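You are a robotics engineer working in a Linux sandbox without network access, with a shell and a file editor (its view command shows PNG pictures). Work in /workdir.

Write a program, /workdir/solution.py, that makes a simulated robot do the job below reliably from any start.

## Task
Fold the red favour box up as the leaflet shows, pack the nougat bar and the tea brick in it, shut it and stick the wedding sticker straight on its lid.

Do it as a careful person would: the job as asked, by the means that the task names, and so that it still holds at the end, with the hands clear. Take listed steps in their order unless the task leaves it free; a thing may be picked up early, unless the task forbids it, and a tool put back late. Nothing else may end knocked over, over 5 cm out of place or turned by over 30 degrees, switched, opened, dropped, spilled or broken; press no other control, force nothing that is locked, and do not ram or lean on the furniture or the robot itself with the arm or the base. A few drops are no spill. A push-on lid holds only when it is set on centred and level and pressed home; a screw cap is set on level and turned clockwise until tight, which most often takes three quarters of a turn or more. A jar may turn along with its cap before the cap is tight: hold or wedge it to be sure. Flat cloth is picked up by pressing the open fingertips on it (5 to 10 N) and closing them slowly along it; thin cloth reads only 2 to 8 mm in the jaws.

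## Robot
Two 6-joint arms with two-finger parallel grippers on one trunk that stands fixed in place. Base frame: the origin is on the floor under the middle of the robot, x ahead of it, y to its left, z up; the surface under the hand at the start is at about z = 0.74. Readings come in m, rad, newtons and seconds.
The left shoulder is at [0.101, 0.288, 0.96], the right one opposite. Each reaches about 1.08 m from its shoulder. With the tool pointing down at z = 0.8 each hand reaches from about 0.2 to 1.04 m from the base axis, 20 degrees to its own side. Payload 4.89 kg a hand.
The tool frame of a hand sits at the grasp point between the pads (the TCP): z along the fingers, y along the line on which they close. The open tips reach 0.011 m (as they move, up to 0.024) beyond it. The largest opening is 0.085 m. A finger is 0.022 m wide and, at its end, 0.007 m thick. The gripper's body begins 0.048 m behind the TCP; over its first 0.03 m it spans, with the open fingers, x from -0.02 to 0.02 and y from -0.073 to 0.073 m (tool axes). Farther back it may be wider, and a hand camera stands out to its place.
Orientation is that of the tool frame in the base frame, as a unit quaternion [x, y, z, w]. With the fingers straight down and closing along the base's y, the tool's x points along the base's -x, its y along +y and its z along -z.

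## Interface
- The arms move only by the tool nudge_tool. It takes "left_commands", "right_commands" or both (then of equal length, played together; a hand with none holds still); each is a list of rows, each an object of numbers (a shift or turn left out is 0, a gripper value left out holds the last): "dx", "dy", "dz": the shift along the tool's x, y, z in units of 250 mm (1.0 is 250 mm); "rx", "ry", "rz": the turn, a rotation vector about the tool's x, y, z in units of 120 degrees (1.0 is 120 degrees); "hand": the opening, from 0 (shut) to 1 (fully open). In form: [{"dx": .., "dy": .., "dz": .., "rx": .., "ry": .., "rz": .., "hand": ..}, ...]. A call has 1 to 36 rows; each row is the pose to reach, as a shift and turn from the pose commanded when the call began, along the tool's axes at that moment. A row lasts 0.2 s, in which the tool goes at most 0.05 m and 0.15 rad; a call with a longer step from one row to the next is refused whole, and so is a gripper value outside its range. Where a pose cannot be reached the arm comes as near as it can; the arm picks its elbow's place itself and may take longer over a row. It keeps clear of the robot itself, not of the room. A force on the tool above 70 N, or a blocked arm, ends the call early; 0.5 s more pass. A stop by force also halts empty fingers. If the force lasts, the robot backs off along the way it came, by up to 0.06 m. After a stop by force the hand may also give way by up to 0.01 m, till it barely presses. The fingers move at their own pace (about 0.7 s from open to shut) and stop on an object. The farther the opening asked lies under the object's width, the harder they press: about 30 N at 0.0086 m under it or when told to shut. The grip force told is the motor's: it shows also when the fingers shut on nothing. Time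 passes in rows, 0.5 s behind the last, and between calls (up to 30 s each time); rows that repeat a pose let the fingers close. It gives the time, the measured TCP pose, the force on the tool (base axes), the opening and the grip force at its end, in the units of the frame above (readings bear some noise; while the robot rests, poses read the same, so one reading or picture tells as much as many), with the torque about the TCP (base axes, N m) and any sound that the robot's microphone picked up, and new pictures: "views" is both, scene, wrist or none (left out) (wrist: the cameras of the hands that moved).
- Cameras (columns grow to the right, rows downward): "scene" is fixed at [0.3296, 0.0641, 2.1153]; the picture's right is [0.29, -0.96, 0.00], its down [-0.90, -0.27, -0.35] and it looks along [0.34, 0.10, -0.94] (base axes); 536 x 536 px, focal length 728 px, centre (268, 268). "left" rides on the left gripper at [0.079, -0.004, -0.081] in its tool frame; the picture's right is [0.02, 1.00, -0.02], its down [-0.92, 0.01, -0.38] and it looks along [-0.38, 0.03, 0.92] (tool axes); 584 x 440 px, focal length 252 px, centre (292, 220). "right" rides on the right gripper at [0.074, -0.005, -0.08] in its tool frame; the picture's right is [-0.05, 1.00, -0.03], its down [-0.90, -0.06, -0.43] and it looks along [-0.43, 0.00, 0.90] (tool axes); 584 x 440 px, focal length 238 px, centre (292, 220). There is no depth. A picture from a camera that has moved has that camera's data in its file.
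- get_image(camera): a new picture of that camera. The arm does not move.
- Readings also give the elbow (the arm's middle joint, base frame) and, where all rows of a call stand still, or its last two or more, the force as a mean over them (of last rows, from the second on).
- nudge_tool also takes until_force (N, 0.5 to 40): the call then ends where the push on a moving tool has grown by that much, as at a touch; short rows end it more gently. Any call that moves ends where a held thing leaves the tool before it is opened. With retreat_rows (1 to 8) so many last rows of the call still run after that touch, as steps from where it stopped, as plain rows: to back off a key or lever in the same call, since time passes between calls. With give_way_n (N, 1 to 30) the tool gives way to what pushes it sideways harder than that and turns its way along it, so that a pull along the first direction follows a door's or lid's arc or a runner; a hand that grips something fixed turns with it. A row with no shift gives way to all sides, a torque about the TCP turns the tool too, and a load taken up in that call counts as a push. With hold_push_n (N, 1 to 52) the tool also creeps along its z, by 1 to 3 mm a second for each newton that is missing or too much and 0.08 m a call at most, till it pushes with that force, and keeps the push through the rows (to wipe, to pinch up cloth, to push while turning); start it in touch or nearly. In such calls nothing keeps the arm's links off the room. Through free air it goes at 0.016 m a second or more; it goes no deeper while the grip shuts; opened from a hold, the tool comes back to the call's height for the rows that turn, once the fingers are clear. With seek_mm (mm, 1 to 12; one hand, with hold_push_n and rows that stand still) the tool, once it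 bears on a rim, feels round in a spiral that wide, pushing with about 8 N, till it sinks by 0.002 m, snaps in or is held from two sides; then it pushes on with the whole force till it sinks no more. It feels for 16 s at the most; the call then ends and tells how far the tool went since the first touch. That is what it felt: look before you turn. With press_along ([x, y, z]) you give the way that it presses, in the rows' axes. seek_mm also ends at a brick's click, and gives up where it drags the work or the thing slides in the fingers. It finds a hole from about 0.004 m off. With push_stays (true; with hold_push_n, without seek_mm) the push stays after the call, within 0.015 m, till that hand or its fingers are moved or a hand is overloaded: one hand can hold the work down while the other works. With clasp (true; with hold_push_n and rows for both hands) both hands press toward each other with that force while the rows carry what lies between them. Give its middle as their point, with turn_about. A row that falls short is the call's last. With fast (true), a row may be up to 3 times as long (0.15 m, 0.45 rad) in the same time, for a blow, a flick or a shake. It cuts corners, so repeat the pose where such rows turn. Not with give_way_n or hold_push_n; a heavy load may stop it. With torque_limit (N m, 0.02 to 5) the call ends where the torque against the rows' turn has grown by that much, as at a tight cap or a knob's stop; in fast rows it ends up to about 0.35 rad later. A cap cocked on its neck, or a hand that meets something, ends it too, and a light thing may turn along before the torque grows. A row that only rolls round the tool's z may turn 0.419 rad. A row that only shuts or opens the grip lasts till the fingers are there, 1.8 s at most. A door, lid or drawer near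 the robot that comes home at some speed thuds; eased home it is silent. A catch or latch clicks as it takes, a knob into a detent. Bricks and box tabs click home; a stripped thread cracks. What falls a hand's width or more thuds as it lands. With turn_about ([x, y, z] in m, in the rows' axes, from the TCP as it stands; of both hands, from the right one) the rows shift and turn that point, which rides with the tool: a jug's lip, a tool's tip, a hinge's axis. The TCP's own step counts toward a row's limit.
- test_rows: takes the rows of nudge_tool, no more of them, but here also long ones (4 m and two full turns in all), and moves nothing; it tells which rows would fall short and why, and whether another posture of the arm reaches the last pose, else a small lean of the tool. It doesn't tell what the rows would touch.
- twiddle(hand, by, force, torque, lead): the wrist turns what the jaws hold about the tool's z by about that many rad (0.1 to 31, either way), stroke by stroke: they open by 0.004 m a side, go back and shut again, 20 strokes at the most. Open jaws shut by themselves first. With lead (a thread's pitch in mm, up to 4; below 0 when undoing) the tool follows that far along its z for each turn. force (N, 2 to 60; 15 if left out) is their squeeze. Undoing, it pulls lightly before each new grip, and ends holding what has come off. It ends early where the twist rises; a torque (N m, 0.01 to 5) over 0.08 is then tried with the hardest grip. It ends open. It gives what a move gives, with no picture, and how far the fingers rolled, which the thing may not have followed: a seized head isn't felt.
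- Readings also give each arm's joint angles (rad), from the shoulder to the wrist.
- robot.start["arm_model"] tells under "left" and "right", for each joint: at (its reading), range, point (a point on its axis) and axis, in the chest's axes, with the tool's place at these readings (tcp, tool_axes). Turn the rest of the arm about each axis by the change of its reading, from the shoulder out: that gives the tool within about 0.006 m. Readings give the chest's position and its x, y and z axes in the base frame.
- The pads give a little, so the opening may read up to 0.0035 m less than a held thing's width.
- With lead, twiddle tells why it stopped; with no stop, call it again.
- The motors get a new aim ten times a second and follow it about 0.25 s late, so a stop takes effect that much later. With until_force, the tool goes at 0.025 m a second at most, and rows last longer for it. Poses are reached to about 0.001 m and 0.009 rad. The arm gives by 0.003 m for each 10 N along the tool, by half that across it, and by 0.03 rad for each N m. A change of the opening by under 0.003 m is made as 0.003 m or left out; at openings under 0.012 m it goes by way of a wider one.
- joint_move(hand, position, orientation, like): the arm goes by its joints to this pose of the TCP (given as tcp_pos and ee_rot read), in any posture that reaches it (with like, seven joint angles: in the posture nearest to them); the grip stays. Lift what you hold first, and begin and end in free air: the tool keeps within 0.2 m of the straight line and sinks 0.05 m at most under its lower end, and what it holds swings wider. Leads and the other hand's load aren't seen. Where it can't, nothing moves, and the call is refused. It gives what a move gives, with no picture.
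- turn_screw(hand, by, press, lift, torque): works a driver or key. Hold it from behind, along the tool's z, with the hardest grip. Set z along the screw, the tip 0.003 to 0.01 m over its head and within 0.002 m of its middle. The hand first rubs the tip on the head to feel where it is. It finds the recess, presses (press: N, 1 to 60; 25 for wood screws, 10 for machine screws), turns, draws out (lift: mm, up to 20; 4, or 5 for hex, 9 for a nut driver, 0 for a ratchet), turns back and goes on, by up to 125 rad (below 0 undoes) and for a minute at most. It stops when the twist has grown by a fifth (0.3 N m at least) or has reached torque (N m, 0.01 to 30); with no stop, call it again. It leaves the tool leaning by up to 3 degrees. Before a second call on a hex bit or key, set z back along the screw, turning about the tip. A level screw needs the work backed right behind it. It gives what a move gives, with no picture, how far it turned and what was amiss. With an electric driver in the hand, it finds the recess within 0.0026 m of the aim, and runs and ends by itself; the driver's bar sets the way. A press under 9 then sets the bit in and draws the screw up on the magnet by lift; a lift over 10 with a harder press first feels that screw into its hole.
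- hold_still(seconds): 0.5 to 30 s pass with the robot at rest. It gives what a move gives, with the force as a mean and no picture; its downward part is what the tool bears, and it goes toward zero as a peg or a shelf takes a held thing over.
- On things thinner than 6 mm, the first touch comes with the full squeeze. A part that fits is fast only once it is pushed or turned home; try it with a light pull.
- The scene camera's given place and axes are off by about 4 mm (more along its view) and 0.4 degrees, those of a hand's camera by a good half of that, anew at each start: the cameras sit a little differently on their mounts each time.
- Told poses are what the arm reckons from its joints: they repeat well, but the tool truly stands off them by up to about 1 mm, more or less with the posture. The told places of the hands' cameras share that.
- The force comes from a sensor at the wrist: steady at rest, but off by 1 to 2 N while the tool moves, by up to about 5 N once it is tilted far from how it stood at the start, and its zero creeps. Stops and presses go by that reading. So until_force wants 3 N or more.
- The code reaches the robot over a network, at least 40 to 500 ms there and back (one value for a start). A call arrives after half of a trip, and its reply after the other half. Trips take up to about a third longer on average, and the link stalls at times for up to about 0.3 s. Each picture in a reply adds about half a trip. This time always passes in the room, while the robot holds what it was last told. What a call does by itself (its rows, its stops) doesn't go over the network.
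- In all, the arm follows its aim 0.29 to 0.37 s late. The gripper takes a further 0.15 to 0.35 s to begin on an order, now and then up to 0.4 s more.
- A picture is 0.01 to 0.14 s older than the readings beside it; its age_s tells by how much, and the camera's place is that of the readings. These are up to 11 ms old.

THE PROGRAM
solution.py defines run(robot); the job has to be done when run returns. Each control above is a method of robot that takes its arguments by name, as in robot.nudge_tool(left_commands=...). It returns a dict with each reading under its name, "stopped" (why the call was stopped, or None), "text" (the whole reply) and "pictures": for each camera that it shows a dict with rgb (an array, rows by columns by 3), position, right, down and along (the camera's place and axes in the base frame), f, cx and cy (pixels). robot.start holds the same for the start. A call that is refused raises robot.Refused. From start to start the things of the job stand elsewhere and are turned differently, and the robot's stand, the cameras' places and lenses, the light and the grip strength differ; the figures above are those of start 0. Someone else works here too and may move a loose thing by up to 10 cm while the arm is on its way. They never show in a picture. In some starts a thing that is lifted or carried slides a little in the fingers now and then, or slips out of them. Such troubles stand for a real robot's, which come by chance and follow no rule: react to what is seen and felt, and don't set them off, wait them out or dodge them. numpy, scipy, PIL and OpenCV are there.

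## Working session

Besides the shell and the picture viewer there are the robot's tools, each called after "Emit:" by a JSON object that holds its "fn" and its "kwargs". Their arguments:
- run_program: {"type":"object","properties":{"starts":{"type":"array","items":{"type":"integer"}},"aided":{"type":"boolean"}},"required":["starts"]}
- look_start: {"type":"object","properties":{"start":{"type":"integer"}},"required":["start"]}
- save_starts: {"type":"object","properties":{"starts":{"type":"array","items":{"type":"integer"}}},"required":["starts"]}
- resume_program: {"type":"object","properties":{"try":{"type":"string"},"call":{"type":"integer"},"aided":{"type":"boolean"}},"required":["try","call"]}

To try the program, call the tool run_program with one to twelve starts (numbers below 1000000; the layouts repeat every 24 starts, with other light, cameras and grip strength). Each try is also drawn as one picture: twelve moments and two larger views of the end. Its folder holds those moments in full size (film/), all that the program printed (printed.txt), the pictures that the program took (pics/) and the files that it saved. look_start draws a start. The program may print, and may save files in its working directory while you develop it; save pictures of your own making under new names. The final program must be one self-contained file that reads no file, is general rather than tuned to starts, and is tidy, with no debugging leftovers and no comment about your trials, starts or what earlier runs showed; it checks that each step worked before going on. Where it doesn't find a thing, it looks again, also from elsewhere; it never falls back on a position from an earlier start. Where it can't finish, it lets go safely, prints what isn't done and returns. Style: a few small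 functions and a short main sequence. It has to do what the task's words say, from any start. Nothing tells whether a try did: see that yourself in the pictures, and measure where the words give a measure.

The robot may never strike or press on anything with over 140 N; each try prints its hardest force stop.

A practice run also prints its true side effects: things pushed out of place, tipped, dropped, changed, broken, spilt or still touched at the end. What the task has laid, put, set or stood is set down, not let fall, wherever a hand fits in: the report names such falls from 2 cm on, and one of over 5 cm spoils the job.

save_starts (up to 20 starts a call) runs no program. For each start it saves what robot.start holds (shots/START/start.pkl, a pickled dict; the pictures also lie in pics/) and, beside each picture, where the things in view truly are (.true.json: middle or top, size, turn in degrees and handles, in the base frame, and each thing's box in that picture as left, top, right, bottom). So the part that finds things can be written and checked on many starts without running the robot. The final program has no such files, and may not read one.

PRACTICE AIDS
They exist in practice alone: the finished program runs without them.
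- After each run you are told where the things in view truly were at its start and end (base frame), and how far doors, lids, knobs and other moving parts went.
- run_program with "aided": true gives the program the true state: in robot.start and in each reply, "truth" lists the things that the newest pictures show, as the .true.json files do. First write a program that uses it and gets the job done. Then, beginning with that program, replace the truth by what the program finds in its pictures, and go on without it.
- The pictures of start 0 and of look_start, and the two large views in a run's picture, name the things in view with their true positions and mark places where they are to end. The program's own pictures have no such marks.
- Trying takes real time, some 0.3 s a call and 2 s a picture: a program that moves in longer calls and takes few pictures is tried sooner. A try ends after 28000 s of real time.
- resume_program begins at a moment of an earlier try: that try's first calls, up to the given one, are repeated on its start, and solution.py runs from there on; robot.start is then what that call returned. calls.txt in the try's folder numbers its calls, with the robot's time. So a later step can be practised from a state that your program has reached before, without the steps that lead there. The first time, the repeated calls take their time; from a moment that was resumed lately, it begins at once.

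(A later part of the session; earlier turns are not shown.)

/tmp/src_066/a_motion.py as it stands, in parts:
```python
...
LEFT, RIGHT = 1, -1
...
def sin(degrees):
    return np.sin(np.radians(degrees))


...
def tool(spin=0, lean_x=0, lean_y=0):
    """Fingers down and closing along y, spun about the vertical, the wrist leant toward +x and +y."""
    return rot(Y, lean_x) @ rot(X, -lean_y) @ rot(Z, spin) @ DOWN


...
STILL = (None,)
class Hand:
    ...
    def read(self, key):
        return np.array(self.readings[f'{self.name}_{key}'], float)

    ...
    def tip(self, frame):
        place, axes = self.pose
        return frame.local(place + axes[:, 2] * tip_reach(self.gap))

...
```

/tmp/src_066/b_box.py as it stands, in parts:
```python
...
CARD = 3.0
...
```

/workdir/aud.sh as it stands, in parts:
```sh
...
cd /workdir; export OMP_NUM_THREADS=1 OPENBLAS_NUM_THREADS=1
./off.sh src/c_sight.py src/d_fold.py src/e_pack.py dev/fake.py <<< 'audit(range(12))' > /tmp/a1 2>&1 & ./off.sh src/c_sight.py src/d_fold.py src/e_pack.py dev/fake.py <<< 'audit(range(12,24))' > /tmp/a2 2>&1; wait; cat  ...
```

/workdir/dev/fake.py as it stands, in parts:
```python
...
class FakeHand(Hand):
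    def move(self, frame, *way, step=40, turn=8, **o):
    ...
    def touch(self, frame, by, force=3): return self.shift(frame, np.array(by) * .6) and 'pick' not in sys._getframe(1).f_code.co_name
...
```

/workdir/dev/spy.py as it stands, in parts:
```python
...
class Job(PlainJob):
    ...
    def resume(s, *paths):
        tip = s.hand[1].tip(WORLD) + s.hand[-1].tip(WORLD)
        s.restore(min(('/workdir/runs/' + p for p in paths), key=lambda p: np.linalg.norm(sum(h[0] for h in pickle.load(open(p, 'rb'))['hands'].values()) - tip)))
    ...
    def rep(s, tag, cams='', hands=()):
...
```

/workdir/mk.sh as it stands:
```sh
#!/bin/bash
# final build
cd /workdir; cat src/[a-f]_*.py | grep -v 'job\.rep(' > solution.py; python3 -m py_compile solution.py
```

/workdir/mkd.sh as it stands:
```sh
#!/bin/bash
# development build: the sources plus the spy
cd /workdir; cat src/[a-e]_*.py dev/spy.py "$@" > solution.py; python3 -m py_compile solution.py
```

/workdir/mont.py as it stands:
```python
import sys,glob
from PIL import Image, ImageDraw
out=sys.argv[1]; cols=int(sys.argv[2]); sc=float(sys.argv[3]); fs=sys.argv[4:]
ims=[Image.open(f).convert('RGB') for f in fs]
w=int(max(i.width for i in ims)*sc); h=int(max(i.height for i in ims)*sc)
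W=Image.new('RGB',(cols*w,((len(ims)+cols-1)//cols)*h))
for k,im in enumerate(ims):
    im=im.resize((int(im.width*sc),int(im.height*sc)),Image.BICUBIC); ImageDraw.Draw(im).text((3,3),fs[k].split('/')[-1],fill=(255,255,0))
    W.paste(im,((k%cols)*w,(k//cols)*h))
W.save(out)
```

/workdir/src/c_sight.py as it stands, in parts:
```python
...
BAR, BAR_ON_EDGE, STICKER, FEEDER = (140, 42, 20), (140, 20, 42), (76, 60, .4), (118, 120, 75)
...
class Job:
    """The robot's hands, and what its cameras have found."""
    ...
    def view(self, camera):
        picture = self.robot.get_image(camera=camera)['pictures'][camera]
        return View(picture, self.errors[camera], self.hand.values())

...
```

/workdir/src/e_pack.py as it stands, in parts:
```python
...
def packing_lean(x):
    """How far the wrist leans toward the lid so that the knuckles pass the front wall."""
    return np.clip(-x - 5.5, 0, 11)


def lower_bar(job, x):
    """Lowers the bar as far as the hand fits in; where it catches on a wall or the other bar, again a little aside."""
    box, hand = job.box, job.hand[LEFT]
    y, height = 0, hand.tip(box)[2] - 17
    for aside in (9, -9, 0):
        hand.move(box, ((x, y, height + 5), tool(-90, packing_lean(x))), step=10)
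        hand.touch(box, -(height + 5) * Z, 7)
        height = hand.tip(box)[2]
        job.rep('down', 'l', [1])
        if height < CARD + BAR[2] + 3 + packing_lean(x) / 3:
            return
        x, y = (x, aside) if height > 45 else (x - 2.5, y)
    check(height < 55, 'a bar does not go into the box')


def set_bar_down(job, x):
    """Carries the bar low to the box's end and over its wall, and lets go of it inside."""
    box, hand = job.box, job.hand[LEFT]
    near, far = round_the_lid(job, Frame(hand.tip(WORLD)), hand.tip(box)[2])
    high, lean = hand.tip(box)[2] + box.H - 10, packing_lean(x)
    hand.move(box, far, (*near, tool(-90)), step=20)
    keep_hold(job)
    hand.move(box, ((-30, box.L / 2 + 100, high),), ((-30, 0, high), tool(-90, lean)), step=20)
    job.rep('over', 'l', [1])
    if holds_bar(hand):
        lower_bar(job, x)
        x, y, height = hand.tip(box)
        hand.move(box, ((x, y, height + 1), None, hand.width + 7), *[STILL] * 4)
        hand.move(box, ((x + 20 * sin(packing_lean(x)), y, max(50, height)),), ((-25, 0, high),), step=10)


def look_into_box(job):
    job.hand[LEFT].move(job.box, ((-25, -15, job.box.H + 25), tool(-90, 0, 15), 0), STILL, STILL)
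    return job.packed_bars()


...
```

Emit:
{"fn": "resume_program", "kwargs": {"try": "075_start127", "call": 398, "aided": true}}

```text
start 127: the program ran to its end; ended at 954 s after 25 calls; force stops 0; side effects: fav box right side is still touched; fav box right roll is still touched; picture: runs/076_start127/film.png
truly, at the start (base frame, m): red favour box middle [0.735, -0.068, 0.747], turned -97.0 degrees; nougat bar middle [0.741, 0.25, 0.756], turned -3.0 degrees; red favour box inside top [0.739, -0.068, 0.749], turned -97.0 degrees; tea brick middle [0.901, 0.233, 0.756], turned 99.0 degrees; wedding sticker middle [0.998, -0.313, 0.82], turned -71.0 degrees; red favour box right inner wall middle [0.709, -0.269, 0.747], turned to 0.0 degrees (shut 90.0, open 0.0); red favour box right wall top middle [0.714, -0.233, 0.747], turned to 0.0 degrees (shut 90.0, open 0.0); red favour box right front ear middle [0.629, -0.174, 0.747], turned to -0.0 degrees (shut 90.0, open 0.0); red favour box right outer wall middle [0.718, -0.196, 0.747], turned to -0.0 degrees (shut 90.0, open 0.0); red favour box right back ear middle [0.81, -0.197, 0.747], turned to 0.0 degrees (shut 90.0, open 0.0); red favour box front wall middle [0.643, -0.056, 0.747], turned to 0.0 degrees (shut 90.0, open 0.0); red favour box left inner wall middle [0.76, 0.134, 0.747], turned to 0.0 degrees (shut 90.0, open 0.0); red favour box left wall top middle [0.755, 0.098, 0.747], turned to 0.0 degrees (shut 90.0, open 0.0); red favour box left front ear middle [0.659, 0.062, 0.747], turned to -0.0 degrees (shut 90.0, open 0.0); red favour box back wall middle [0.827, -0.079, 0.747], turned to -0.0 degrees (shut 90.0, open 0.0); red favour box left outer wall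 middle [0.751, 0.061, 0.747], turned to -0.0 degrees (shut 90.0, open 0.0)
truly, at the end (base frame, m): red favour box middle [0.712, -0.069, 0.747], turned -82.0 degrees; nougat bar middle [0.747, -0.066, 0.759], turned -81.0 degrees; red favour box inside top [0.716, -0.068, 0.749], turned -82.0 degrees; tea brick middle [0.705, -0.078, 0.768], turned 99.0 degrees; wedding sticker middle [0.998, -0.313, 0.82], turned -71.0 degrees; red favour box right wall top middle [0.725, -0.161, 0.814], turned to 92.4 degrees (shut 90.0, open 0.0); red favour box right outer wall middle [0.725, -0.164, 0.781], turned to 89.6 degrees (shut 90.0, open 0.0); red favour box right inner wall middle [0.724, -0.157, 0.781], turned to 87.0 degrees (shut 90.0, open 0.0); red favour box right front ear middle [0.692, -0.166, 0.779], turned to 89.5 degrees (shut 90.0, open 0.0); red favour box right back ear middle [0.758, -0.156, 0.779], turned to 89.5 degrees (shut 90.0, open 0.0); red favour box front wall middle [0.653, -0.077, 0.78], turned to 89.6 degrees (shut 90.0, open 0.0); red favour box right lid wing middle [0.795, -0.142, 0.876], turned to 90.9 degrees (shut 90.0, open 0.0); red favour box left wall top middle [0.699, 0.023, 0.815], turned to 84.6 degrees (shut 90.0, open 0.0); red favour box back wall middle [0.771, -0.061, 0.781], turned to 90.0 degrees (shut 90.0, open 0.0); red favour box lid middle [0.803, -0.056, 0.862], turned to -34.9 degrees (shut 90.0, open 0.0); red favour box left inner wall middle [0.699, 0.019, 0.782], turned to 94.7 degrees (shut 90.0, open 0.0)
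truly, parts that move: red favour box right inner wall turns from 90 (shut) to 0 (open) degrees: 0 at the start, 0 to 104.4 on the way, 87 at the end; red favour box right wall top turns from 90 (shut) to 0 (open) degrees: 0 at the start, -3.4 to 94.7 on the way, 92.4 at the end; red favour box right front ear turns from 90 (shut) to 0 (open) degrees: -0 at the start, -27.7 to 138.4 on the way, 89.5 at the end; red favour box right outer wall turns from 90 (shut) to 0 (open) degrees: -0 at the start, -3.8 to 90.4 on the way, 89.6 at the end; red favour box right back ear turns from 90 (shut) to 0 (open) degrees: 0 at the start, -27.8 to 153.4 on the way, 89.5 at the end; red favour box front wall turns from 90 (shut) to 0 (open) degrees: 0 at the start, -19.2 to 148 on the way, 89.6 at the end; red favour box left inner wall turns from 90 (shut) to 0 (open) degrees: 0 at the start, 0 to 112.3 on the way, 94.7 at the end; red favour box left wall top turns from 90 (shut) to 0 (open) degrees: 0 at the start, -3.4 to 88.5 on the way, 84.6 at the end
```

```bash
cd /workdir && cat runs/076_start127/log.txt; python3 mont.py v/m076.png 4 0.6 $(ls runs/076_start127/pics/*_left.png | tail -7)
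```

```text
 #401 down -8,-2,40 f0,-2,-2 g42 box 0,-22,0/-0/0 n 35,-24,14/1/0 t -8,-1,45/-2/27 B=90 F=90 Lfe=90 Li=95 Lo=90 Lt=85 Rbe=90 Rfe=90 Ri=87 Ro=90 Rt=92
 #404 down -10,1,42 f-0,0,-1 g42 box -1,-21,0/0/0 n 35,-22,14/1/0 t -10,2,47/-3/29 
 #407 down -13,-0,42 f-1,-0,-1 g42 box -1,-21,0/0/0 n 35,-22,14/1/0 t -13,0,47/-4/28 
 #411 down -4,0,58 f-0,-0,-2 g42 n 35,-1,14/1/0 t -3,2,63/0/25 Rw=91 lid=-35
 #414 down -3,9,54 f-0,0,-2 g42 n 35,-1,14/1/0 t -3,10,60/0/21 
 #417 down -4,-10,27 f-1,-1,-0 g42 n 35,-2,14/1/0 t -4,-7,33/0/1 
#421 in box 35,-1 -9,-10 | n 35,-2,14 t -9,-8,23
DONE 95
```

View /workdir/v/m076.png

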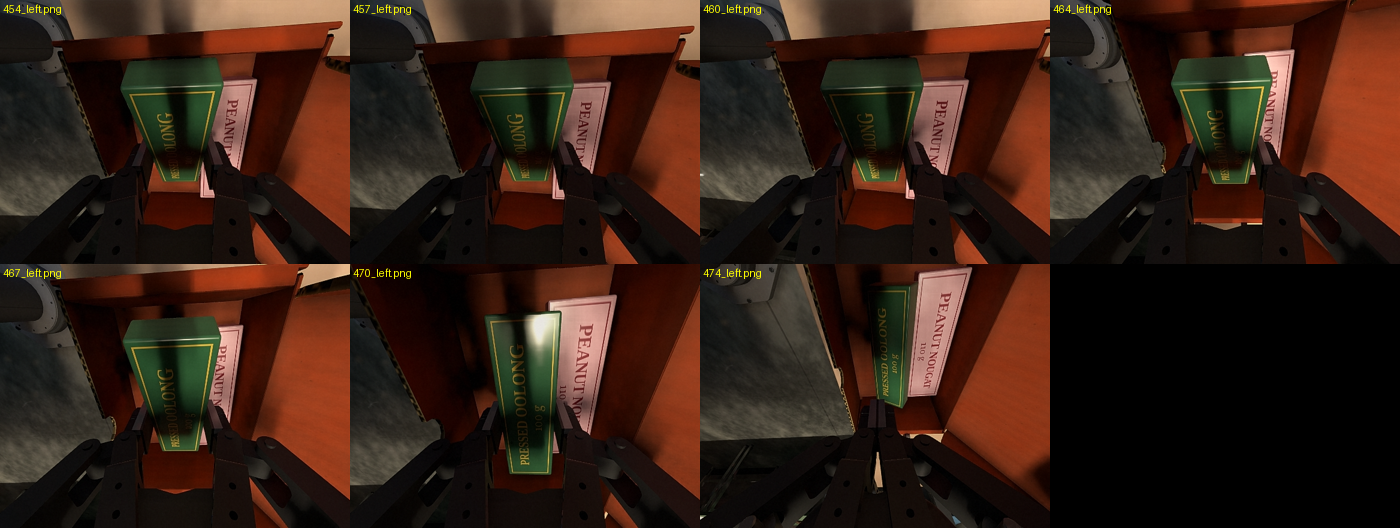

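```bash
cd /workdir && python3 - <<'E'
p='src/e_pack.py'
s=open(p).read()
a=s.index('def lower_bar'); b=s.index('def set_bar_down')
s=s[:a]+'''def lower_bar(job, aim):
    """Lowers the bar as far as the hand fits in; if it catches on the other bar, again a little farther in front."""
    box, hand = job.box, job.hand[LEFT]
    height = hand.tip(box)[2] - 12
    for x in (aim, aim - 2.5, aim - 5):
        hand.move(box, ((x, 0, height), tool(-90, packing_lean(x))), step=10)
        hand.touch(box, -height * Z, 7)
        job.rep('down', 'l', [1])
        if hand.tip(box)[2] < CARD + BAR[2] + 3 + packing_lean(x) / 3:
            return
        height = hand.tip(box)[2] + 5


'''+s[b:]
open(p,'w').write(s)
E
cat > dev/x.py <<'E'


def main(robot):
    job = Job(robot); job.resume('075_start127/0396_look.pkl')
    box = job.box; hand = job.hand[LEFT]; hand.gap = 38; high = hand.tip(box)[2]
    job.view('scene')
    lower_bar(job, -3.5)
    x, y, height = hand.tip(box)
    hand.move(box, ((x, y, height + 1), None, hand.width + 7), *[STILL] * 4)
    hand.move(box, ((x + 20 * sin(packing_lean(x)), y, max(50, height)),), ((-25, 0, high),), step=10)
    look_into_box(job)
E
./mkd.sh dev/x.py
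```

```text
(no output)
```

Emit:
{"fn": "resume_program", "kwargs": {"try": "075_start127", "call": 398, "aided": true}}

```text
start 127: the program ran to its end; ended at 936 s after 15 calls; force stops 0; side effects: fav box right side is still touched; fav box right roll is still touched; picture: runs/077_start127/film.png
truly, at the start (base frame, m): red favour box middle [0.735, -0.068, 0.747], turned -97.0 degrees; nougat bar middle [0.741, 0.25, 0.756], turned -3.0 degrees; red favour box inside top [0.739, -0.068, 0.749], turned -97.0 degrees; tea brick middle [0.901, 0.233, 0.756], turned 99.0 degrees; wedding sticker middle [0.998, -0.313, 0.82], turned -71.0 degrees; red favour box right inner wall middle [0.709, -0.269, 0.747], turned to 0.0 degrees (shut 90.0, open 0.0); red favour box right wall top middle [0.714, -0.233, 0.747], turned to 0.0 degrees (shut 90.0, open 0.0); red favour box right front ear middle [0.629, -0.174, 0.747], turned to -0.0 degrees (shut 90.0, open 0.0); red favour box right outer wall middle [0.718, -0.196, 0.747], turned to -0.0 degrees (shut 90.0, open 0.0); red favour box right back ear middle [0.81, -0.197, 0.747], turned to 0.0 degrees (shut 90.0, open 0.0); red favour box front wall middle [0.643, -0.056, 0.747], turned to 0.0 degrees (shut 90.0, open 0.0); red favour box left inner wall middle [0.76, 0.134, 0.747], turned to 0.0 degrees (shut 90.0, open 0.0); red favour box left wall top middle [0.755, 0.098, 0.747], turned to 0.0 degrees (shut 90.0, open 0.0); red favour box left front ear middle [0.659, 0.062, 0.747], turned to -0.0 degrees (shut 90.0, open 0.0); red favour box back wall middle [0.827, -0.079, 0.747], turned to -0.0 degrees (shut 90.0, open 0.0); red favour box left outer wall middle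 [0.751, 0.061, 0.747], turned to -0.0 degrees (shut 90.0, open 0.0)
truly, at the end (base frame, m): red favour box middle [0.713, -0.07, 0.747], turned -82.0 degrees; nougat bar middle [0.748, -0.067, 0.759], turned -81.0 degrees; red favour box inside top [0.717, -0.069, 0.749], turned -82.0 degrees; tea brick middle [0.704, -0.07, 0.759], turned 98.0 degrees; wedding sticker middle [0.998, -0.313, 0.82], turned -71.0 degrees; red favour box right wall top middle [0.725, -0.162, 0.814], turned to 92.4 degrees (shut 90.0, open 0.0); red favour box right outer wall middle [0.725, -0.165, 0.781], turned to 89.8 degrees (shut 90.0, open 0.0); red favour box right inner wall middle [0.724, -0.158, 0.781], turned to 87.0 degrees (shut 90.0, open 0.0); red favour box right front ear middle [0.692, -0.166, 0.779], turned to 89.6 degrees (shut 90.0, open 0.0); red favour box right back ear middle [0.758, -0.158, 0.779], turned to 89.6 degrees (shut 90.0, open 0.0); red favour box front wall middle [0.654, -0.078, 0.78], turned to 89.6 degrees (shut 90.0, open 0.0); red favour box right lid wing middle [0.795, -0.144, 0.876], turned to 91.0 degrees (shut 90.0, open 0.0); red favour box left wall top middle [0.7, 0.022, 0.815], turned to 84.6 degrees (shut 90.0, open 0.0); red favour box back wall middle [0.771, -0.062, 0.781], turned to 90.0 degrees (shut 90.0, open 0.0); red favour box lid middle [0.804, -0.058, 0.862], turned to -35.0 degrees (shut 90.0, open 0.0); red favour box left inner wall middle [0.701, 0.018, 0.782], turned to 94.7 degrees (shut 90.0, open 0.0)
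truly, parts that move: red favour box right inner wall turns from 90 (shut) to 0 (open) degrees: 0 at the start, 0 to 87 on the way, 87 at the end; red favour box right wall top turns from 90 (shut) to 0 (open) degrees: 0 at the start, 0 to 92.4 on the way, 92.4 at the end; red favour box right front ear turns from 90 (shut) to 0 (open) degrees: -0 at the start, -0 to 89.6 on the way, 89.6 at the end; red favour box right outer wall turns from 90 (shut) to 0 (open) degrees: -0 at the start, -0 to 90.2 on the way, 89.8 at the end; red favour box right back ear turns from 90 (shut) to 0 (open) degrees: 0 at the start, 0 to 89.8 on the way, 89.6 at the end; red favour box front wall turns from 90 (shut) to 0 (open) degrees: 0 at the start, 0 to 89.6 on the way, 89.6 at the end; red favour box left inner wall turns from 90 (shut) to 0 (open) degrees: 0 at the start, 0 to 94.7 on the way, 94.7 at the end; red favour box left wall top turns from 90 (shut) to 0 (open) degrees: 0 at the start, 0 to 84.6 on the way, 84.6 at the end
```

```bash
cd /workdir && cat runs/077_start127/log.txt | cut -c1-140; ./mk.sh; grep -c -E 'job\.rep|pickle|truth' solution.py; grep -n "def packing_lean" -A34 solution.py
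```

```text
 #401 down -3,0,30 f-1,-1,-1 g42 n 35,-3,14/1/0 t -3,1,33/0/1 B=90 F=90 Lfe=90 Li=95 Lt=85 Lw=90 Ri=87 Ro=90 Rt=92 Rw=91 lid=-35
 #404 down -6,-0,29 f-1,0,-1 g42 n 35,-3,14/1/0 t -7,0,33/0/2 
 #407 down -8,0,24 f-0,-1,-0 g42 n 35,-3,14/1/0 t -8,0,28/0/1 
#411 in box 36,-2 -9,1 | n 35,-3,14 t -9,0,14
DONE 51
0
1396:def packing_lean(x):
1397-    """How far the wrist leans toward the lid so that the knuckles pass the front wall."""
1398-    return np.clip(-x - 5.5, 0, 11)
1399-
1400-
1401-def lower_bar(job, aim):
1402-    """Lowers the bar as far as the hand fits in; if it catches on the other bar, again a little farther in front."""
1403-    box, hand = job.box, job.hand[LEFT]
1404-    height = hand.tip(box)[2] - 12
1405-    for x in (aim, aim - 2.5, aim - 5):
1406-        hand.move(box, ((x, 0, height), tool(-90, packing_lean(x))), step=10)
1407-        hand.touch(box, -height * Z, 7)
1408-        if hand.tip(box)[2] < CARD + BAR[2] + 3 + packing_lean(x) / 3:
1409-            return
1410-        height = hand.tip(box)[2] + 5
1411-
1412-
1413-def set_bar_down(job, x):
1414-    """Carries the bar low to the box's end and over its wall, and lets go of it inside."""
1415-    box, hand = job.box, job.hand[LEFT]
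1416-    near, far = round_the_lid(job, Frame(hand.tip(WORLD)), hand.tip(box)[2])
1417-    high, lean = hand.tip(box)[2] + box.H - 10, packing_lean(x)
1418-    hand.move(box, far, (*near, tool(-90)), step=20)
1419-    keep_hold(job)
1420-    hand.move(box, ((-30, box.L / 2 + 100, high),), ((-30, 0, high), tool(-90, lean)), step=20)
1421-    if holds_bar(hand):
1422-        lower_bar(job, x)
1423-        x, y, height = hand.tip(box)
1424-        hand.move(box, ((x, y, height + 1), None, hand.width + 7), *[STILL] * 4)
1425-        hand.move(box, ((x + 20 * sin(packing_lean(x)), y, max(50, height)),), ((-25, 0, high),), step=10)
1426-
1427-
1428-def look_into_box(job):
1429-    job.hand[LEFT].move(job.box, ((-25, -15, job.box.H + 25), tool(-90, 0, 15), 0), STILL, STILL)
1430-    return job.packed_bars()
```

Emit:
{"fn": "run_program", "kwargs": {"starts": [128,129,130,131,144,145,146,147,148,149,150,161]}}

```text
start 128: the program ran to its end; ended at 1092 s after 475 calls; force stops 0; side effects: none; picture: runs/078_start128/film.png
truly, at the start (base frame, m): red favour box middle [0.718, 0.135, 0.746], turned -86.0 degrees; nougat bar middle [0.739, 0.453, 0.754], turned 14.0 degrees; red favour box inside top [0.722, 0.135, 0.747], turned -86.0 degrees; tea brick middle [0.821, 0.351, 0.754], turned -33.0 degrees; wedding sticker middle [0.871, -0.253, 0.818], turned -87.0 degrees; red favour box right front ear middle [0.641, 0.018, 0.746], turned to -0.0 degrees (shut 90.0, open 0.0); red favour box right inner wall middle [0.733, -0.061, 0.746], turned to 0.0 degrees (shut 90.0, open 0.0); red favour box left inner wall middle [0.704, 0.33, 0.746], turned to 0.0 degrees (shut 90.0, open 0.0); red favour box right wall top middle [0.73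, -0.025, 0.746], turned to 0.0 degrees (shut 90.0, open 0.0); red favour box right outer wall middle [0.728, 0.012, 0.746], turned to -0.0 degrees (shut 90.0, open 0.0); red favour box left wall top middle [0.706, 0.294, 0.746], turned to 0.0 degrees (shut 90.0, open 0.0); red favour box front wall middle [0.631, 0.128, 0.746], turned to 0.0 degrees (shut 90.0, open 0.0); red favour box left front ear middle [0.624, 0.238, 0.746], turned to -0.0 degrees (shut 90.0, open 0.0); red favour box left outer wall middle [0.709, 0.257, 0.746], turned to -0.0 degrees (shut 90.0, open 0.0); red favour box right back ear middle [0.813, 0.031, 0.746], turned to 0.0 degrees (shut 90.0, open 0.0); red favour box left back ear middle [0.796, 0.251, 0.746], turned to 0.0 degrees (shut 90.0, open 0.0)
truly, at the end (base frame, m): wedding sticker middle [0.695, 0.096, 0.812], turned -86.0 degrees; red favour box left wall top middle [0.686, 0.203, 0.813], turned to 85.7 degrees (shut 90.0, open 0.0); red favour box left inner wall middle [0.686, 0.199, 0.78], turned to 93.6 degrees (shut 90.0, open 0.0); red favour box front wall middle [0.638, 0.112, 0.779], turned to 89.3 degrees (shut 90.0, open 0.0); red favour box tuck flap middle [0.641, 0.113, 0.778], turned to 88.1 degrees (shut 90.0, open 0.0); red favour box lid middle [0.693, 0.117, 0.81], turned to 91.5 degrees (shut 90.0, open 0.0)
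truly, parts that move: red favour box right front ear turns from 90 (shut) to 0 (open) degrees: -0 at the start, -27.6 to 139.7 on the way, 89.5 at the end; red favour box right inner wall turns from 90 (shut) to 0 (open) degrees: 0 at the start, 0 to 107.9 on the way, 87.2 at the end; red favour box left inner wall turns from 90 (shut) to 0 (open) degrees: 0 at the start, 0 to 112.4 on the way, 93.6 at the end; red favour box right wall top turns from 90 (shut) to 0 (open) degrees: 0 at the start, -3.4 to 98.9 on the way, 92.1 at the end; red favour box right outer wall turns from 90 (shut) to 0 (open) degrees: -0 at the start, -1.2 to 90.4 on the way, 89.6 at the end; red favour box left wall top turns from 90 (shut) to 0 (open) degrees: 0 at the start, -3.3 to 88.4 on the way, 85.7 at the end; red favour box front wall turns from 90 (shut) to 0 (open) degrees: 0 at the start, -19.1 to 148.1 on the way, 89.3 at the end; red favour box left front ear turns from 90 (shut) to 0 (open) degrees: -0 at the start, -27.6 to 138.1 on the way, 89.5 at the end
The box is folded, packed and shut, and the sticker is on its lid.

start 129: the program ran to its end; ended at 1161 s after 502 calls; force stops 0; side effects: none; picture: runs/078_start129/film.png
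truly, at the start (base frame, m): red favour box middle [0.74, -0.143, 0.751], turned -97.0 degrees; nougat bar middle [1.004, 0.07, 0.759], turned -83.0 degrees; red favour box inside top [0.744, -0.143, 0.752], turned -97.0 degrees; tea brick middle [0.753, 0.251, 0.759], turned -93.0 degrees; wedding sticker middle [0.769, -0.461, 0.824], turned -94.0 degrees; red favour box right front ear middle [0.637, -0.245, 0.751], turned to -0.0 degrees (shut 90.0, open 0.0); red favour box right inner wall middle [0.715, -0.332, 0.751], turned to 0.0 degrees (shut 90.0, open 0.0); red favour box right wall top middle [0.72, -0.299, 0.751], turned to 0.0 degrees (shut 90.0, open 0.0); red favour box right outer wall middle [0.724, -0.265, 0.751], turned to -0.0 degrees (shut 90.0, open 0.0); red favour box left front ear middle [0.666, -0.018, 0.751], turned to -0.0 degrees (shut 90.0, open 0.0); red favour box front wall middle [0.65, -0.131, 0.751], turned to 0.0 degrees (shut 90.0, open 0.0); red favour box left inner wall middle [0.764, 0.047, 0.751], turned to 0.0 degrees (shut 90.0, open 0.0); red favour box left wall top middle [0.76, 0.013, 0.751], turned to 0.0 degrees (shut 90.0, open 0.0); label feeder middle [0.814, -0.464, 0.787], turned -94.0 degrees; red favour box left outer wall middle [0.755, -0.021, 0.751], turned to -0.0 degrees (shut 90.0, open 0.0); red favour box right back ear middle [0.813, -0.268, 0.751], turned to 0.0 degrees (shut 90.0, open 0.0)
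truly, at the end (base frame, m): wedding sticker middle [0.695, -0.115, 0.812], turned -98.0 degrees; red favour box right wall top middle [0.68, -0.182, 0.813], turned to 92.2 degrees (shut 90.0, open 0.0); red favour box right outer wall middle [0.68, -0.185, 0.782], turned to 89.6 degrees (shut 90.0, open 0.0); red favour box right inner wall middle [0.681, -0.178, 0.782], turned to 87.1 degrees (shut 90.0, open 0.0); red favour box right lid wing middle [0.682, -0.174, 0.787], turned to 89.0 degrees (shut 90.0, open 0.0); red favour box front wall middle [0.632, -0.087, 0.781], turned to 89.4 degrees (shut 90.0, open 0.0); red favour box tuck flap middle [0.635, -0.087, 0.781], turned to 88.1 degrees (shut 90.0, open 0.0)
truly, parts that move: red favour box right front ear turns from 90 (shut) to 0 (open) degrees: -0 at the start, -26.9 to 138.6 on the way, 89.5 at the end; red favour box right inner wall turns from 90 (shut) to 0 (open) degrees: 0 at the start, 0 to 107.5 on the way, 87.1 at the end; red favour box right wall top turns from 90 (shut) to 0 (open) degrees: 0 at the start, -3 to 94.9 on the way, 92.2 at the end; red favour box right outer wall turns from 90 (shut) to 0 (open) degrees: -0 at the start, -2.2 to 90.4 on the way, 89.6 at the end; red favour box left front ear turns from 90 (shut) to 0 (open) degrees: -0 at the start, -26.9 to 137.8 on the way, 89.5 at the end; red favour box front wall turns from 90 (shut) to 0 (open) degrees: 0 at the start, -18.1 to 147.7 on the way, 89.4 at the end; red favour box left inner wall turns from 90 (shut) to 0 (open) degrees: 0 at the start, 0 to 114.7 on the way, 93.3 at the end; red favour box left wall top turns from 90 (shut) to 0 (open) degrees: 0 at the start, -3 to 89.9 on the way, 86 at the end
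The box is folded, packed and shut, and the sticker is on its lid.

start 130: the program ran to its end; ended at 1159 s after 466 calls; force stops 0; side effects: none; picture: runs/078_start130/film.png
truly, at the start (base frame, m): red favour box middle [0.727, -0.005, 0.74], turned -108.0 degrees; nougat bar middle [0.96, 0.247, 0.749], turned 121.0 degrees; red favour box inside top [0.732, -0.006, 0.742], turned -108.0 degrees; tea brick middle [0.797, 0.332, 0.749], turned 31.0 degrees; wedding sticker middle [1.014, -0.328, 0.813], turned -50.0 degrees; red favour box right front ear middle [0.608, -0.088, 0.74], turned to -0.0 degrees (shut 90.0, open 0.0); red favour box right inner wall middle [0.667, -0.195, 0.74], turned to 0.0 degrees (shut 90.0, open 0.0); red favour box right wall top middle [0.678, -0.161, 0.74], turned to 0.0 degrees (shut 90.0, open 0.0); red favour box left front ear middle [0.678, 0.133, 0.74], turned to -0.0 degrees (shut 90.0, open 0.0); red favour box right outer wall middle [0.689, -0.126, 0.74], turned to -0.0 degrees (shut 90.0, open 0.0); red favour box front wall middle [0.642, 0.022, 0.74], turned to 0.0 degrees (shut 90.0, open 0.0); red favour box left outer wall middle [0.766, 0.116, 0.74], turned to -0.0 degrees (shut 90.0, open 0.0); red favour box right back ear middle [0.777, -0.142, 0.74], turned to 0.0 degrees (shut 90.0, open 0.0); red favour box left wall top middle [0.777, 0.151, 0.74], turned to 0.0 degrees (shut 90.0, open 0.0); red favour box left inner wall middle [0.788, 0.185, 0.74], turned to 0.0 degrees (shut 90.0, open 0.0); red favour box back wall middle [0.813, -0.032, 0.74], turned to -0.0 degrees (shut 90.0, open 0.0)
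truly, at the end (base frame, m): wedding sticker middle [0.713, -0.023, 0.805], turned -91.0 degrees
truly, parts that move: red favour box right front ear turns from 90 (shut) to 0 (open) degrees: -0 at the start, -27.8 to 138.7 on the way, 89.5 at the end; red favour box right inner wall turns from 90 (shut) to 0 (open) degrees: 0 at the start, 0 to 109.4 on the way, 87.1 at the end; red favour box right wall top turns from 90 (shut) to 0 (open) degrees: 0 at the start, -3.2 to 95.2 on the way, 92.3 at the end; red favour box left front ear turns from 90 (shut) to 0 (open) degrees: -0 at the start, -27.8 to 137.8 on the way, 89.5 at the end; red favour box right outer wall turns from 90 (shut) to 0 (open) degrees: -0 at the start, -2.8 to 90.4 on the way, 89.6 at the end; red favour box front wall turns from 90 (shut) to 0 (open) degrees: 0 at the start, -19.2 to 148.1 on the way, 89.4 at the end; red favour box left outer wall turns from 90 (shut) to 0 (open) degrees: -0 at the start, -0 to 91.9 on the way, 89.6 at the end; red favour box right back ear turns from 90 (shut) to 0 (open) degrees: 0 at the start, -30 to 152.8 on the way, 89.5 at the end
The box is folded, packed and shut, and the sticker is on its lid.

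start 131: the program ran to its end; ended at 1202 s after 499 calls; force stops 0; side effects: none; picture: runs/078_start131/film.png
truly, at the start (base frame, m): red favour box middle [0.747, -0.036, 0.742], turned -71.0 degrees; nougat bar middle [0.863, 0.383, 0.75], turned 95.0 degrees; red favour box inside top [0.75, -0.035, 0.743], turned -71.0 degrees; tea brick middle [0.978, 0.182, 0.75], turned -162.0 degrees; wedding sticker middle [0.754, -0.33, 0.814], turned -86.0 degrees; red favour box right front ear middle [0.706, -0.174, 0.742], turned to -0.0 degrees (shut 90.0, open 0.0); label feeder middle [0.799, -0.327, 0.778], turned -86.0 degrees; red favour box left inner wall middle [0.682, 0.149, 0.742], turned to 0.0 degrees (shut 90.0, open 0.0); red favour box front wall middle [0.666, -0.064, 0.742], turned to 0.0 degrees (shut 90.0, open 0.0); red favour box right inner wall middle [0.811, -0.221, 0.742], turned to 0.0 degrees (shut 90.0, open 0.0); red favour box right wall top middle [0.8, -0.189, 0.742], turned to 0.0 degrees (shut 90.0, open 0.0); red favour box right outer wall middle [0.789, -0.157, 0.742], turned to -0.0 degrees (shut 90.0, open 0.0); red favour box left wall top middle [0.693, 0.117, 0.742], turned to 0.0 degrees (shut 90.0, open 0.0); red favour box left front ear middle [0.629, 0.047, 0.742], turned to -0.0 degrees (shut 90.0, open 0.0); red favour box left outer wall middle [0.704, 0.085, 0.742], turned to -0.0 degrees (shut 90.0, open 0.0); red favour box left back ear middle [0.787, 0.102, 0.742], turned to 0.0 degrees (shut 90.0, open 0.0)
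truly, at the end (base frame, m): wedding sticker middle [0.722, 0.023, 0.803], turned -83.0 degrees; red favour box left wall top middle [0.709, 0.135, 0.804], turned to 88.6 degrees (shut 90.0, open 0.0)
truly, parts that move: red favour box right front ear turns from 90 (shut) to 0 (open) degrees: -0 at the start, -23.8 to 138.8 on the way, 89.5 at the end; red favour box left inner wall turns from 90 (shut) to 0 (open) degrees: 0 at the start, 0 to 110.9 on the way, 90.7 at the end; red favour box front wall turns from 90 (shut) to 0 (open) degrees: 0 at the start, -19.1 to 146.6 on the way, 89.4 at the end; red favour box right inner wall turns from 90 (shut) to 0 (open) degrees: 0 at the start, 0 to 102 on the way, 87.3 at the end; red favour box right wall top turns from 90 (shut) to 0 (open) degrees: 0 at the start, -3 to 94.3 on the way, 92.1 at the end; red favour box right outer wall turns from 90 (shut) to 0 (open) degrees: -0 at the start, -0.6 to 90.5 on the way, 89.6 at the end; red favour box left wall top turns from 90 (shut) to 0 (open) degrees: 0 at the start, -2.9 to 90.3 on the way, 88.6 at the end; red favour box left front ear turns from 90 (shut) to 0 (open) degrees: -0 at the start, -23.7 to 138.7 on the way, 89.5 at the end
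The box is folded, packed and shut, and the sticker is on its lid.

start 144: the program ran to its end; ended at 1051 s after 488 calls; force stops 0; side effects: none; picture: runs/078_start144/film.png
truly, at the start (base frame, m): red favour box middle [0.713, 0.193, 0.742], turned -91.0 degrees; nougat bar middle [0.851, 0.54, 0.75], turned -97.0 degrees; red favour box inside top [0.717, 0.193, 0.743], turned -91.0 degrees; tea brick middle [0.608, 0.49, 0.75], turned 173.0 degrees; wedding sticker middle [0.866, -0.118, 0.815], turned -109.0 degrees; red favour box right front ear middle [0.625, 0.075, 0.742], turned to -0.0 degrees (shut 90.0, open 0.0); red favour box right inner wall middle [0.709, -0.006, 0.742], turned to 0.0 degrees (shut 90.0, open 0.0); red favour box right wall top middle [0.71, 0.029, 0.742], turned to 0.0 degrees (shut 90.0, open 0.0); red favour box right outer wall middle [0.711, 0.063, 0.742], turned to -0.0 degrees (shut 90.0, open 0.0); red favour box front wall middle [0.626, 0.194, 0.742], turned to 0.0 degrees (shut 90.0, open 0.0); red favour box left front ear middle [0.629, 0.313, 0.742], turned to -0.0 degrees (shut 90.0, open 0.0); red favour box right back ear middle [0.797, 0.072, 0.742], turned to 0.0 degrees (shut 90.0, open 0.0); red favour box left inner wall middle [0.716, 0.391, 0.742], turned to 0.0 degrees (shut 90.0, open 0.0); red favour box left wall top middle [0.716, 0.357, 0.742], turned to 0.0 degrees (shut 90.0, open 0.0); red favour box left outer wall middle [0.715, 0.322, 0.742], turned to -0.0 degrees (shut 90.0, open 0.0); red favour box back wall middle [0.801, 0.191, 0.742], turned to -0.0 degrees (shut 90.0, open 0.0)
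truly, at the end (base frame, m): wedding sticker middle [0.67, 0.162, 0.804], turned -87.0 degrees; red favour box left wall top middle [0.657, 0.276, 0.805], turned to 87.6 degrees (shut 90.0, open 0.0); red favour box left inner wall middle [0.657, 0.272, 0.774], turned to 91.7 degrees (shut 90.0, open 0.0); red favour box front wall middle [0.606, 0.179, 0.773], turned to 89.4 degrees (shut 90.0, open 0.0); red favour box tuck flap middle [0.609, 0.179, 0.772], turned to 88.1 degrees (shut 90.0, open 0.0); red favour box lid middle [0.663, 0.182, 0.802], turned to 91.5 degrees (shut 90.0, open 0.0); red favour box back wall middle [0.718, 0.185, 0.773], turned to 90.9 degrees (shut 90.0, open 0.0); red favour box right wall top middle [0.668, 0.088, 0.805], turned to 91.9 degrees (shut 90.0, open 0.0); red favour box right lid wing middle [0.669, 0.096, 0.779], turned to 90.0 degrees (shut 90.0, open 0.0)
truly, parts that move: red favour box right front ear turns from 90 (shut) to 0 (open) degrees: -0 at the start, -26 to 140.1 on the way, 89.5 at the end; red favour box right inner wall turns from 90 (shut) to 0 (open) degrees: 0 at the start, 0 to 109.6 on the way, 87.5 at the end; red favour box right wall top turns from 90 (shut) to 0 (open) degrees: 0 at the start, -2.8 to 94.3 on the way, 91.9 at the end; red favour box right outer wall turns from 90 (shut) to 0 (open) degrees: -0 at the start, -2.7 to 90.5 on the way, 89.6 at the end; red favour box front wall turns from 90 (shut) to 0 (open) degrees: 0 at the start, -18.6 to 147.4 on the way, 89.4 at the end; red favour box left front ear turns from 90 (shut) to 0 (open) degrees: -0 at the start, -26 to 137.9 on the way, 89.5 at the end; red favour box right back ear turns from 90 (shut) to 0 (open) degrees: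 0 at the start, -30.3 to 151.8 on the way, 89.5 at the end; red favour box left inner wall turns from 90 (shut) to 0 (open) degrees: 0 at the start, 0 to 112.2 on the way, 91.7 at the end
The box is folded, packed and shut, and the sticker is on its lid.

start 145: the program ran to its end; ended at 94 s after 41 calls; force stops 0; side effects: none; picture: runs/078_start145/film.png
truly, at the start (base frame, m): red favour box middle [0.739, -0.2, 0.733], turned -84.0 degrees; nougat bar middle [1.026, 0.049, 0.742], turned -157.0 degrees; red favour box inside top [0.744, -0.199, 0.735], turned -84.0 degrees; tea brick middle [0.793, 0.138, 0.742], turned -158.0 degrees; wedding sticker middle [0.715, -0.544, 0.806], turned -118.0 degrees; red favour box left inner wall middle [0.717, 0.001, 0.733], turned to 0.0 degrees (shut 90.0, open 0.0); red favour box left wall top middle [0.721, -0.034, 0.733], turned to 0.0 degrees (shut 90.0, open 0.0); red favour box left front ear middle [0.639, -0.09, 0.733], turned to -0.0 degrees (shut 90.0, open 0.0); red favour box left outer wall middle [0.725, -0.069, 0.733], turned to -0.0 degrees (shut 90.0, open 0.0); red favour box right front ear middle [0.665, -0.329, 0.733], turned to -0.0 degrees (shut 90.0, open 0.0); red favour box left back ear middle [0.813, -0.07, 0.733], turned to 0.0 degrees (shut 90.0, open 0.0); red favour box front wall middle [0.651, -0.21, 0.733], turned to 0.0 degrees (shut 90.0, open 0.0); red favour box right outer wall middle [0.754, -0.33, 0.733], turned to -0.0 degrees (shut 90.0, open 0.0); red favour box right wall top middle [0.758, -0.366, 0.733], turned to 0.0 degrees (shut 90.0, open 0.0); red favour box right inner wall middle [0.761, -0.401, 0.733], turned to 0.0 degrees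 (shut 90.0, open 0.0); red favour box left lid wing middle [0.903, -0.069, 0.733], turned to 0.0 degrees (shut 90.0, open 0.0)
truly, at the end (base frame, m): red favour box middle [0.739, -0.2, 0.733], turned -84.0 degrees; nougat bar middle [1.026, 0.049, 0.742], turned -157.0 degrees; red favour box inside top [0.744, -0.199, 0.735], turned -84.0 degrees; tea brick middle [0.793, 0.138, 0.742], turned -158.0 degrees; wedding sticker middle [0.715, -0.544, 0.806], turned -118.0 degrees; red favour box right front ear middle [0.665, -0.329, 0.733], turned to 0.0 degrees (shut 90.0, open 0.0); red favour box front wall middle [0.651, -0.21, 0.733], turned to 0.0 degrees (shut 90.0, open 0.0)
truly, parts that move: red favour box left inner wall turns from 90 (shut) to 0 (open) degrees: 0 at the start, 0 to 0 on the way, -0 at the end; red favour box left wall top turns from 90 (shut) to 0 (open) degrees: 0 at the start, 0 to 0 on the way, -0 at the end; red favour box left front ear turns from 90 (shut) to 0 (open) degrees: -0 at the start, -0 to -0 on the way, 0 at the end; red favour box left outer wall turns from 90 (shut) to 0 (open) degrees: -0 at the start, -0 to -0 on the way, 0 at the end; red favour box right front ear turns from 90 (shut) to 0 (open) degrees: -0 at the start, -0 to -0 on the way, 0 at the end; red favour box left back ear turns from 90 (shut) to 0 (open) degrees: 0 at the start, 0 to 0 on the way, 0 at the end; red favour box front wall turns from 90 (shut) to 0 (open) degrees: 0 at the start, 0 to 0 on the way, 0 at the end; red favour box right outer wall turns from 90 (shut) to 0 (open) degrees: -0 at the start, -0 to -0 on the way, 0 at the end
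Stopped: a bar is not to be seen. Not done: folding the box, packing the bars, shutting the lid, putting the sticker on, parking the hands.

start 146: the program ran to its end; ended at 1208 s after 510 calls; force stops 0; side effects: none; picture: runs/078_start146/film.png
truly, at the start (base frame, m): red favour box middle [0.723, -0.143, 0.732], turned -99.0 degrees; nougat bar middle [0.924, 0.124, 0.74], turned -104.0 degrees; red favour box inside top [0.727, -0.144, 0.733], turned -99.0 degrees; tea brick middle [1.065, 0.115, 0.74], turned -87.0 degrees; wedding sticker middle [0.832, -0.452, 0.805], turned -100.0 degrees; red favour box right front ear middle [0.618, -0.248, 0.732], turned to -0.0 degrees (shut 90.0, open 0.0); red favour box right wall top middle [0.697, -0.309, 0.732], turned to 0.0 degrees (shut 90.0, open 0.0); red favour box right outer wall middle [0.703, -0.273, 0.732], turned to -0.0 degrees (shut 90.0, open 0.0); red favour box right inner wall middle [0.692, -0.344, 0.732], turned to 0.0 degrees (shut 90.0, open 0.0); red favour box front wall middle [0.636, -0.13, 0.732], turned to -0.0 degrees (shut 90.0, open 0.0); red favour box right back ear middle [0.79, -0.275, 0.732], turned to 0.0 degrees (shut 90.0, open 0.0); red favour box back wall middle [0.811, -0.157, 0.732], turned to -0.0 degrees (shut 90.0, open 0.0); red favour box left inner wall middle [0.754, 0.057, 0.732], turned to 0.0 degrees (shut 90.0, open 0.0); red favour box left front ear middle [0.656, -0.012, 0.732], turned to -0.0 degrees (shut 90.0, open 0.0); red favour box left wall top middle [0.749, 0.022, 0.732], turned to 0.0 degrees (shut 90.0, open 0.0); red favour box right lid wing middle [0.879, -0.281, 0.732], turned to 0.0 degrees (shut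 90.0, open 0.0)
truly, at the end (base frame, m): wedding sticker middle [0.735, -0.11, 0.797], turned -94.0 degrees; red favour box right wall top middle [0.731, -0.185, 0.797], turned to 92.0 degrees (shut 90.0, open 0.0); red favour box right outer wall middle [0.731, -0.189, 0.765], turned to 89.6 degrees (shut 90.0, open 0.0); red favour box right inner wall middle [0.731, -0.182, 0.765], turned to 87.4 degrees (shut 90.0, open 0.0); red favour box right lid wing middle [0.733, -0.177, 0.771], turned to 89.8 degrees (shut 90.0, open 0.0)
truly, parts that move: red favour box right front ear turns from 90 (shut) to 0 (open) degrees: -0 at the start, -26.2 to 139.2 on the way, 89.5 at the end; red favour box right wall top turns from 90 (shut) to 0 (open) degrees: 0 at the start, -3.1 to 95.7 on the way, 92 at the end; red favour box right outer wall turns from 90 (shut) to 0 (open) degrees: -0 at the start, -1.2 to 90.4 on the way, 89.6 at the end; red favour box right inner wall turns from 90 (shut) to 0 (open) degrees: 0 at the start, 0 to 107 on the way, 87.4 at the end; red favour box front wall turns from 90 (shut) to 0 (open) degrees: -0 at the start, -18.4 to 147.6 on the way, 89.4 at the end; red favour box right back ear turns from 90 (shut) to 0 (open) degrees: 0 at the start, -26.1 to 152.5 on the way, 89.5 at the end; red favour box back wall turns from 90 (shut) to 0 (open) degrees: -0 at the start, -0 to 147.2 on the way, 91 at the end; red favour box left inner wall turns from 90 (shut) to 0 (open) degrees: 0 at the start, 0 to 111.4 on the way, 93.9 at the end
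The box is folded, packed and shut, and the sticker is on its lid.

start 147: the program ran to its end; ended at 1072 s after 485 calls; force stops 0; side effects: none; picture: runs/078_start147/film.png
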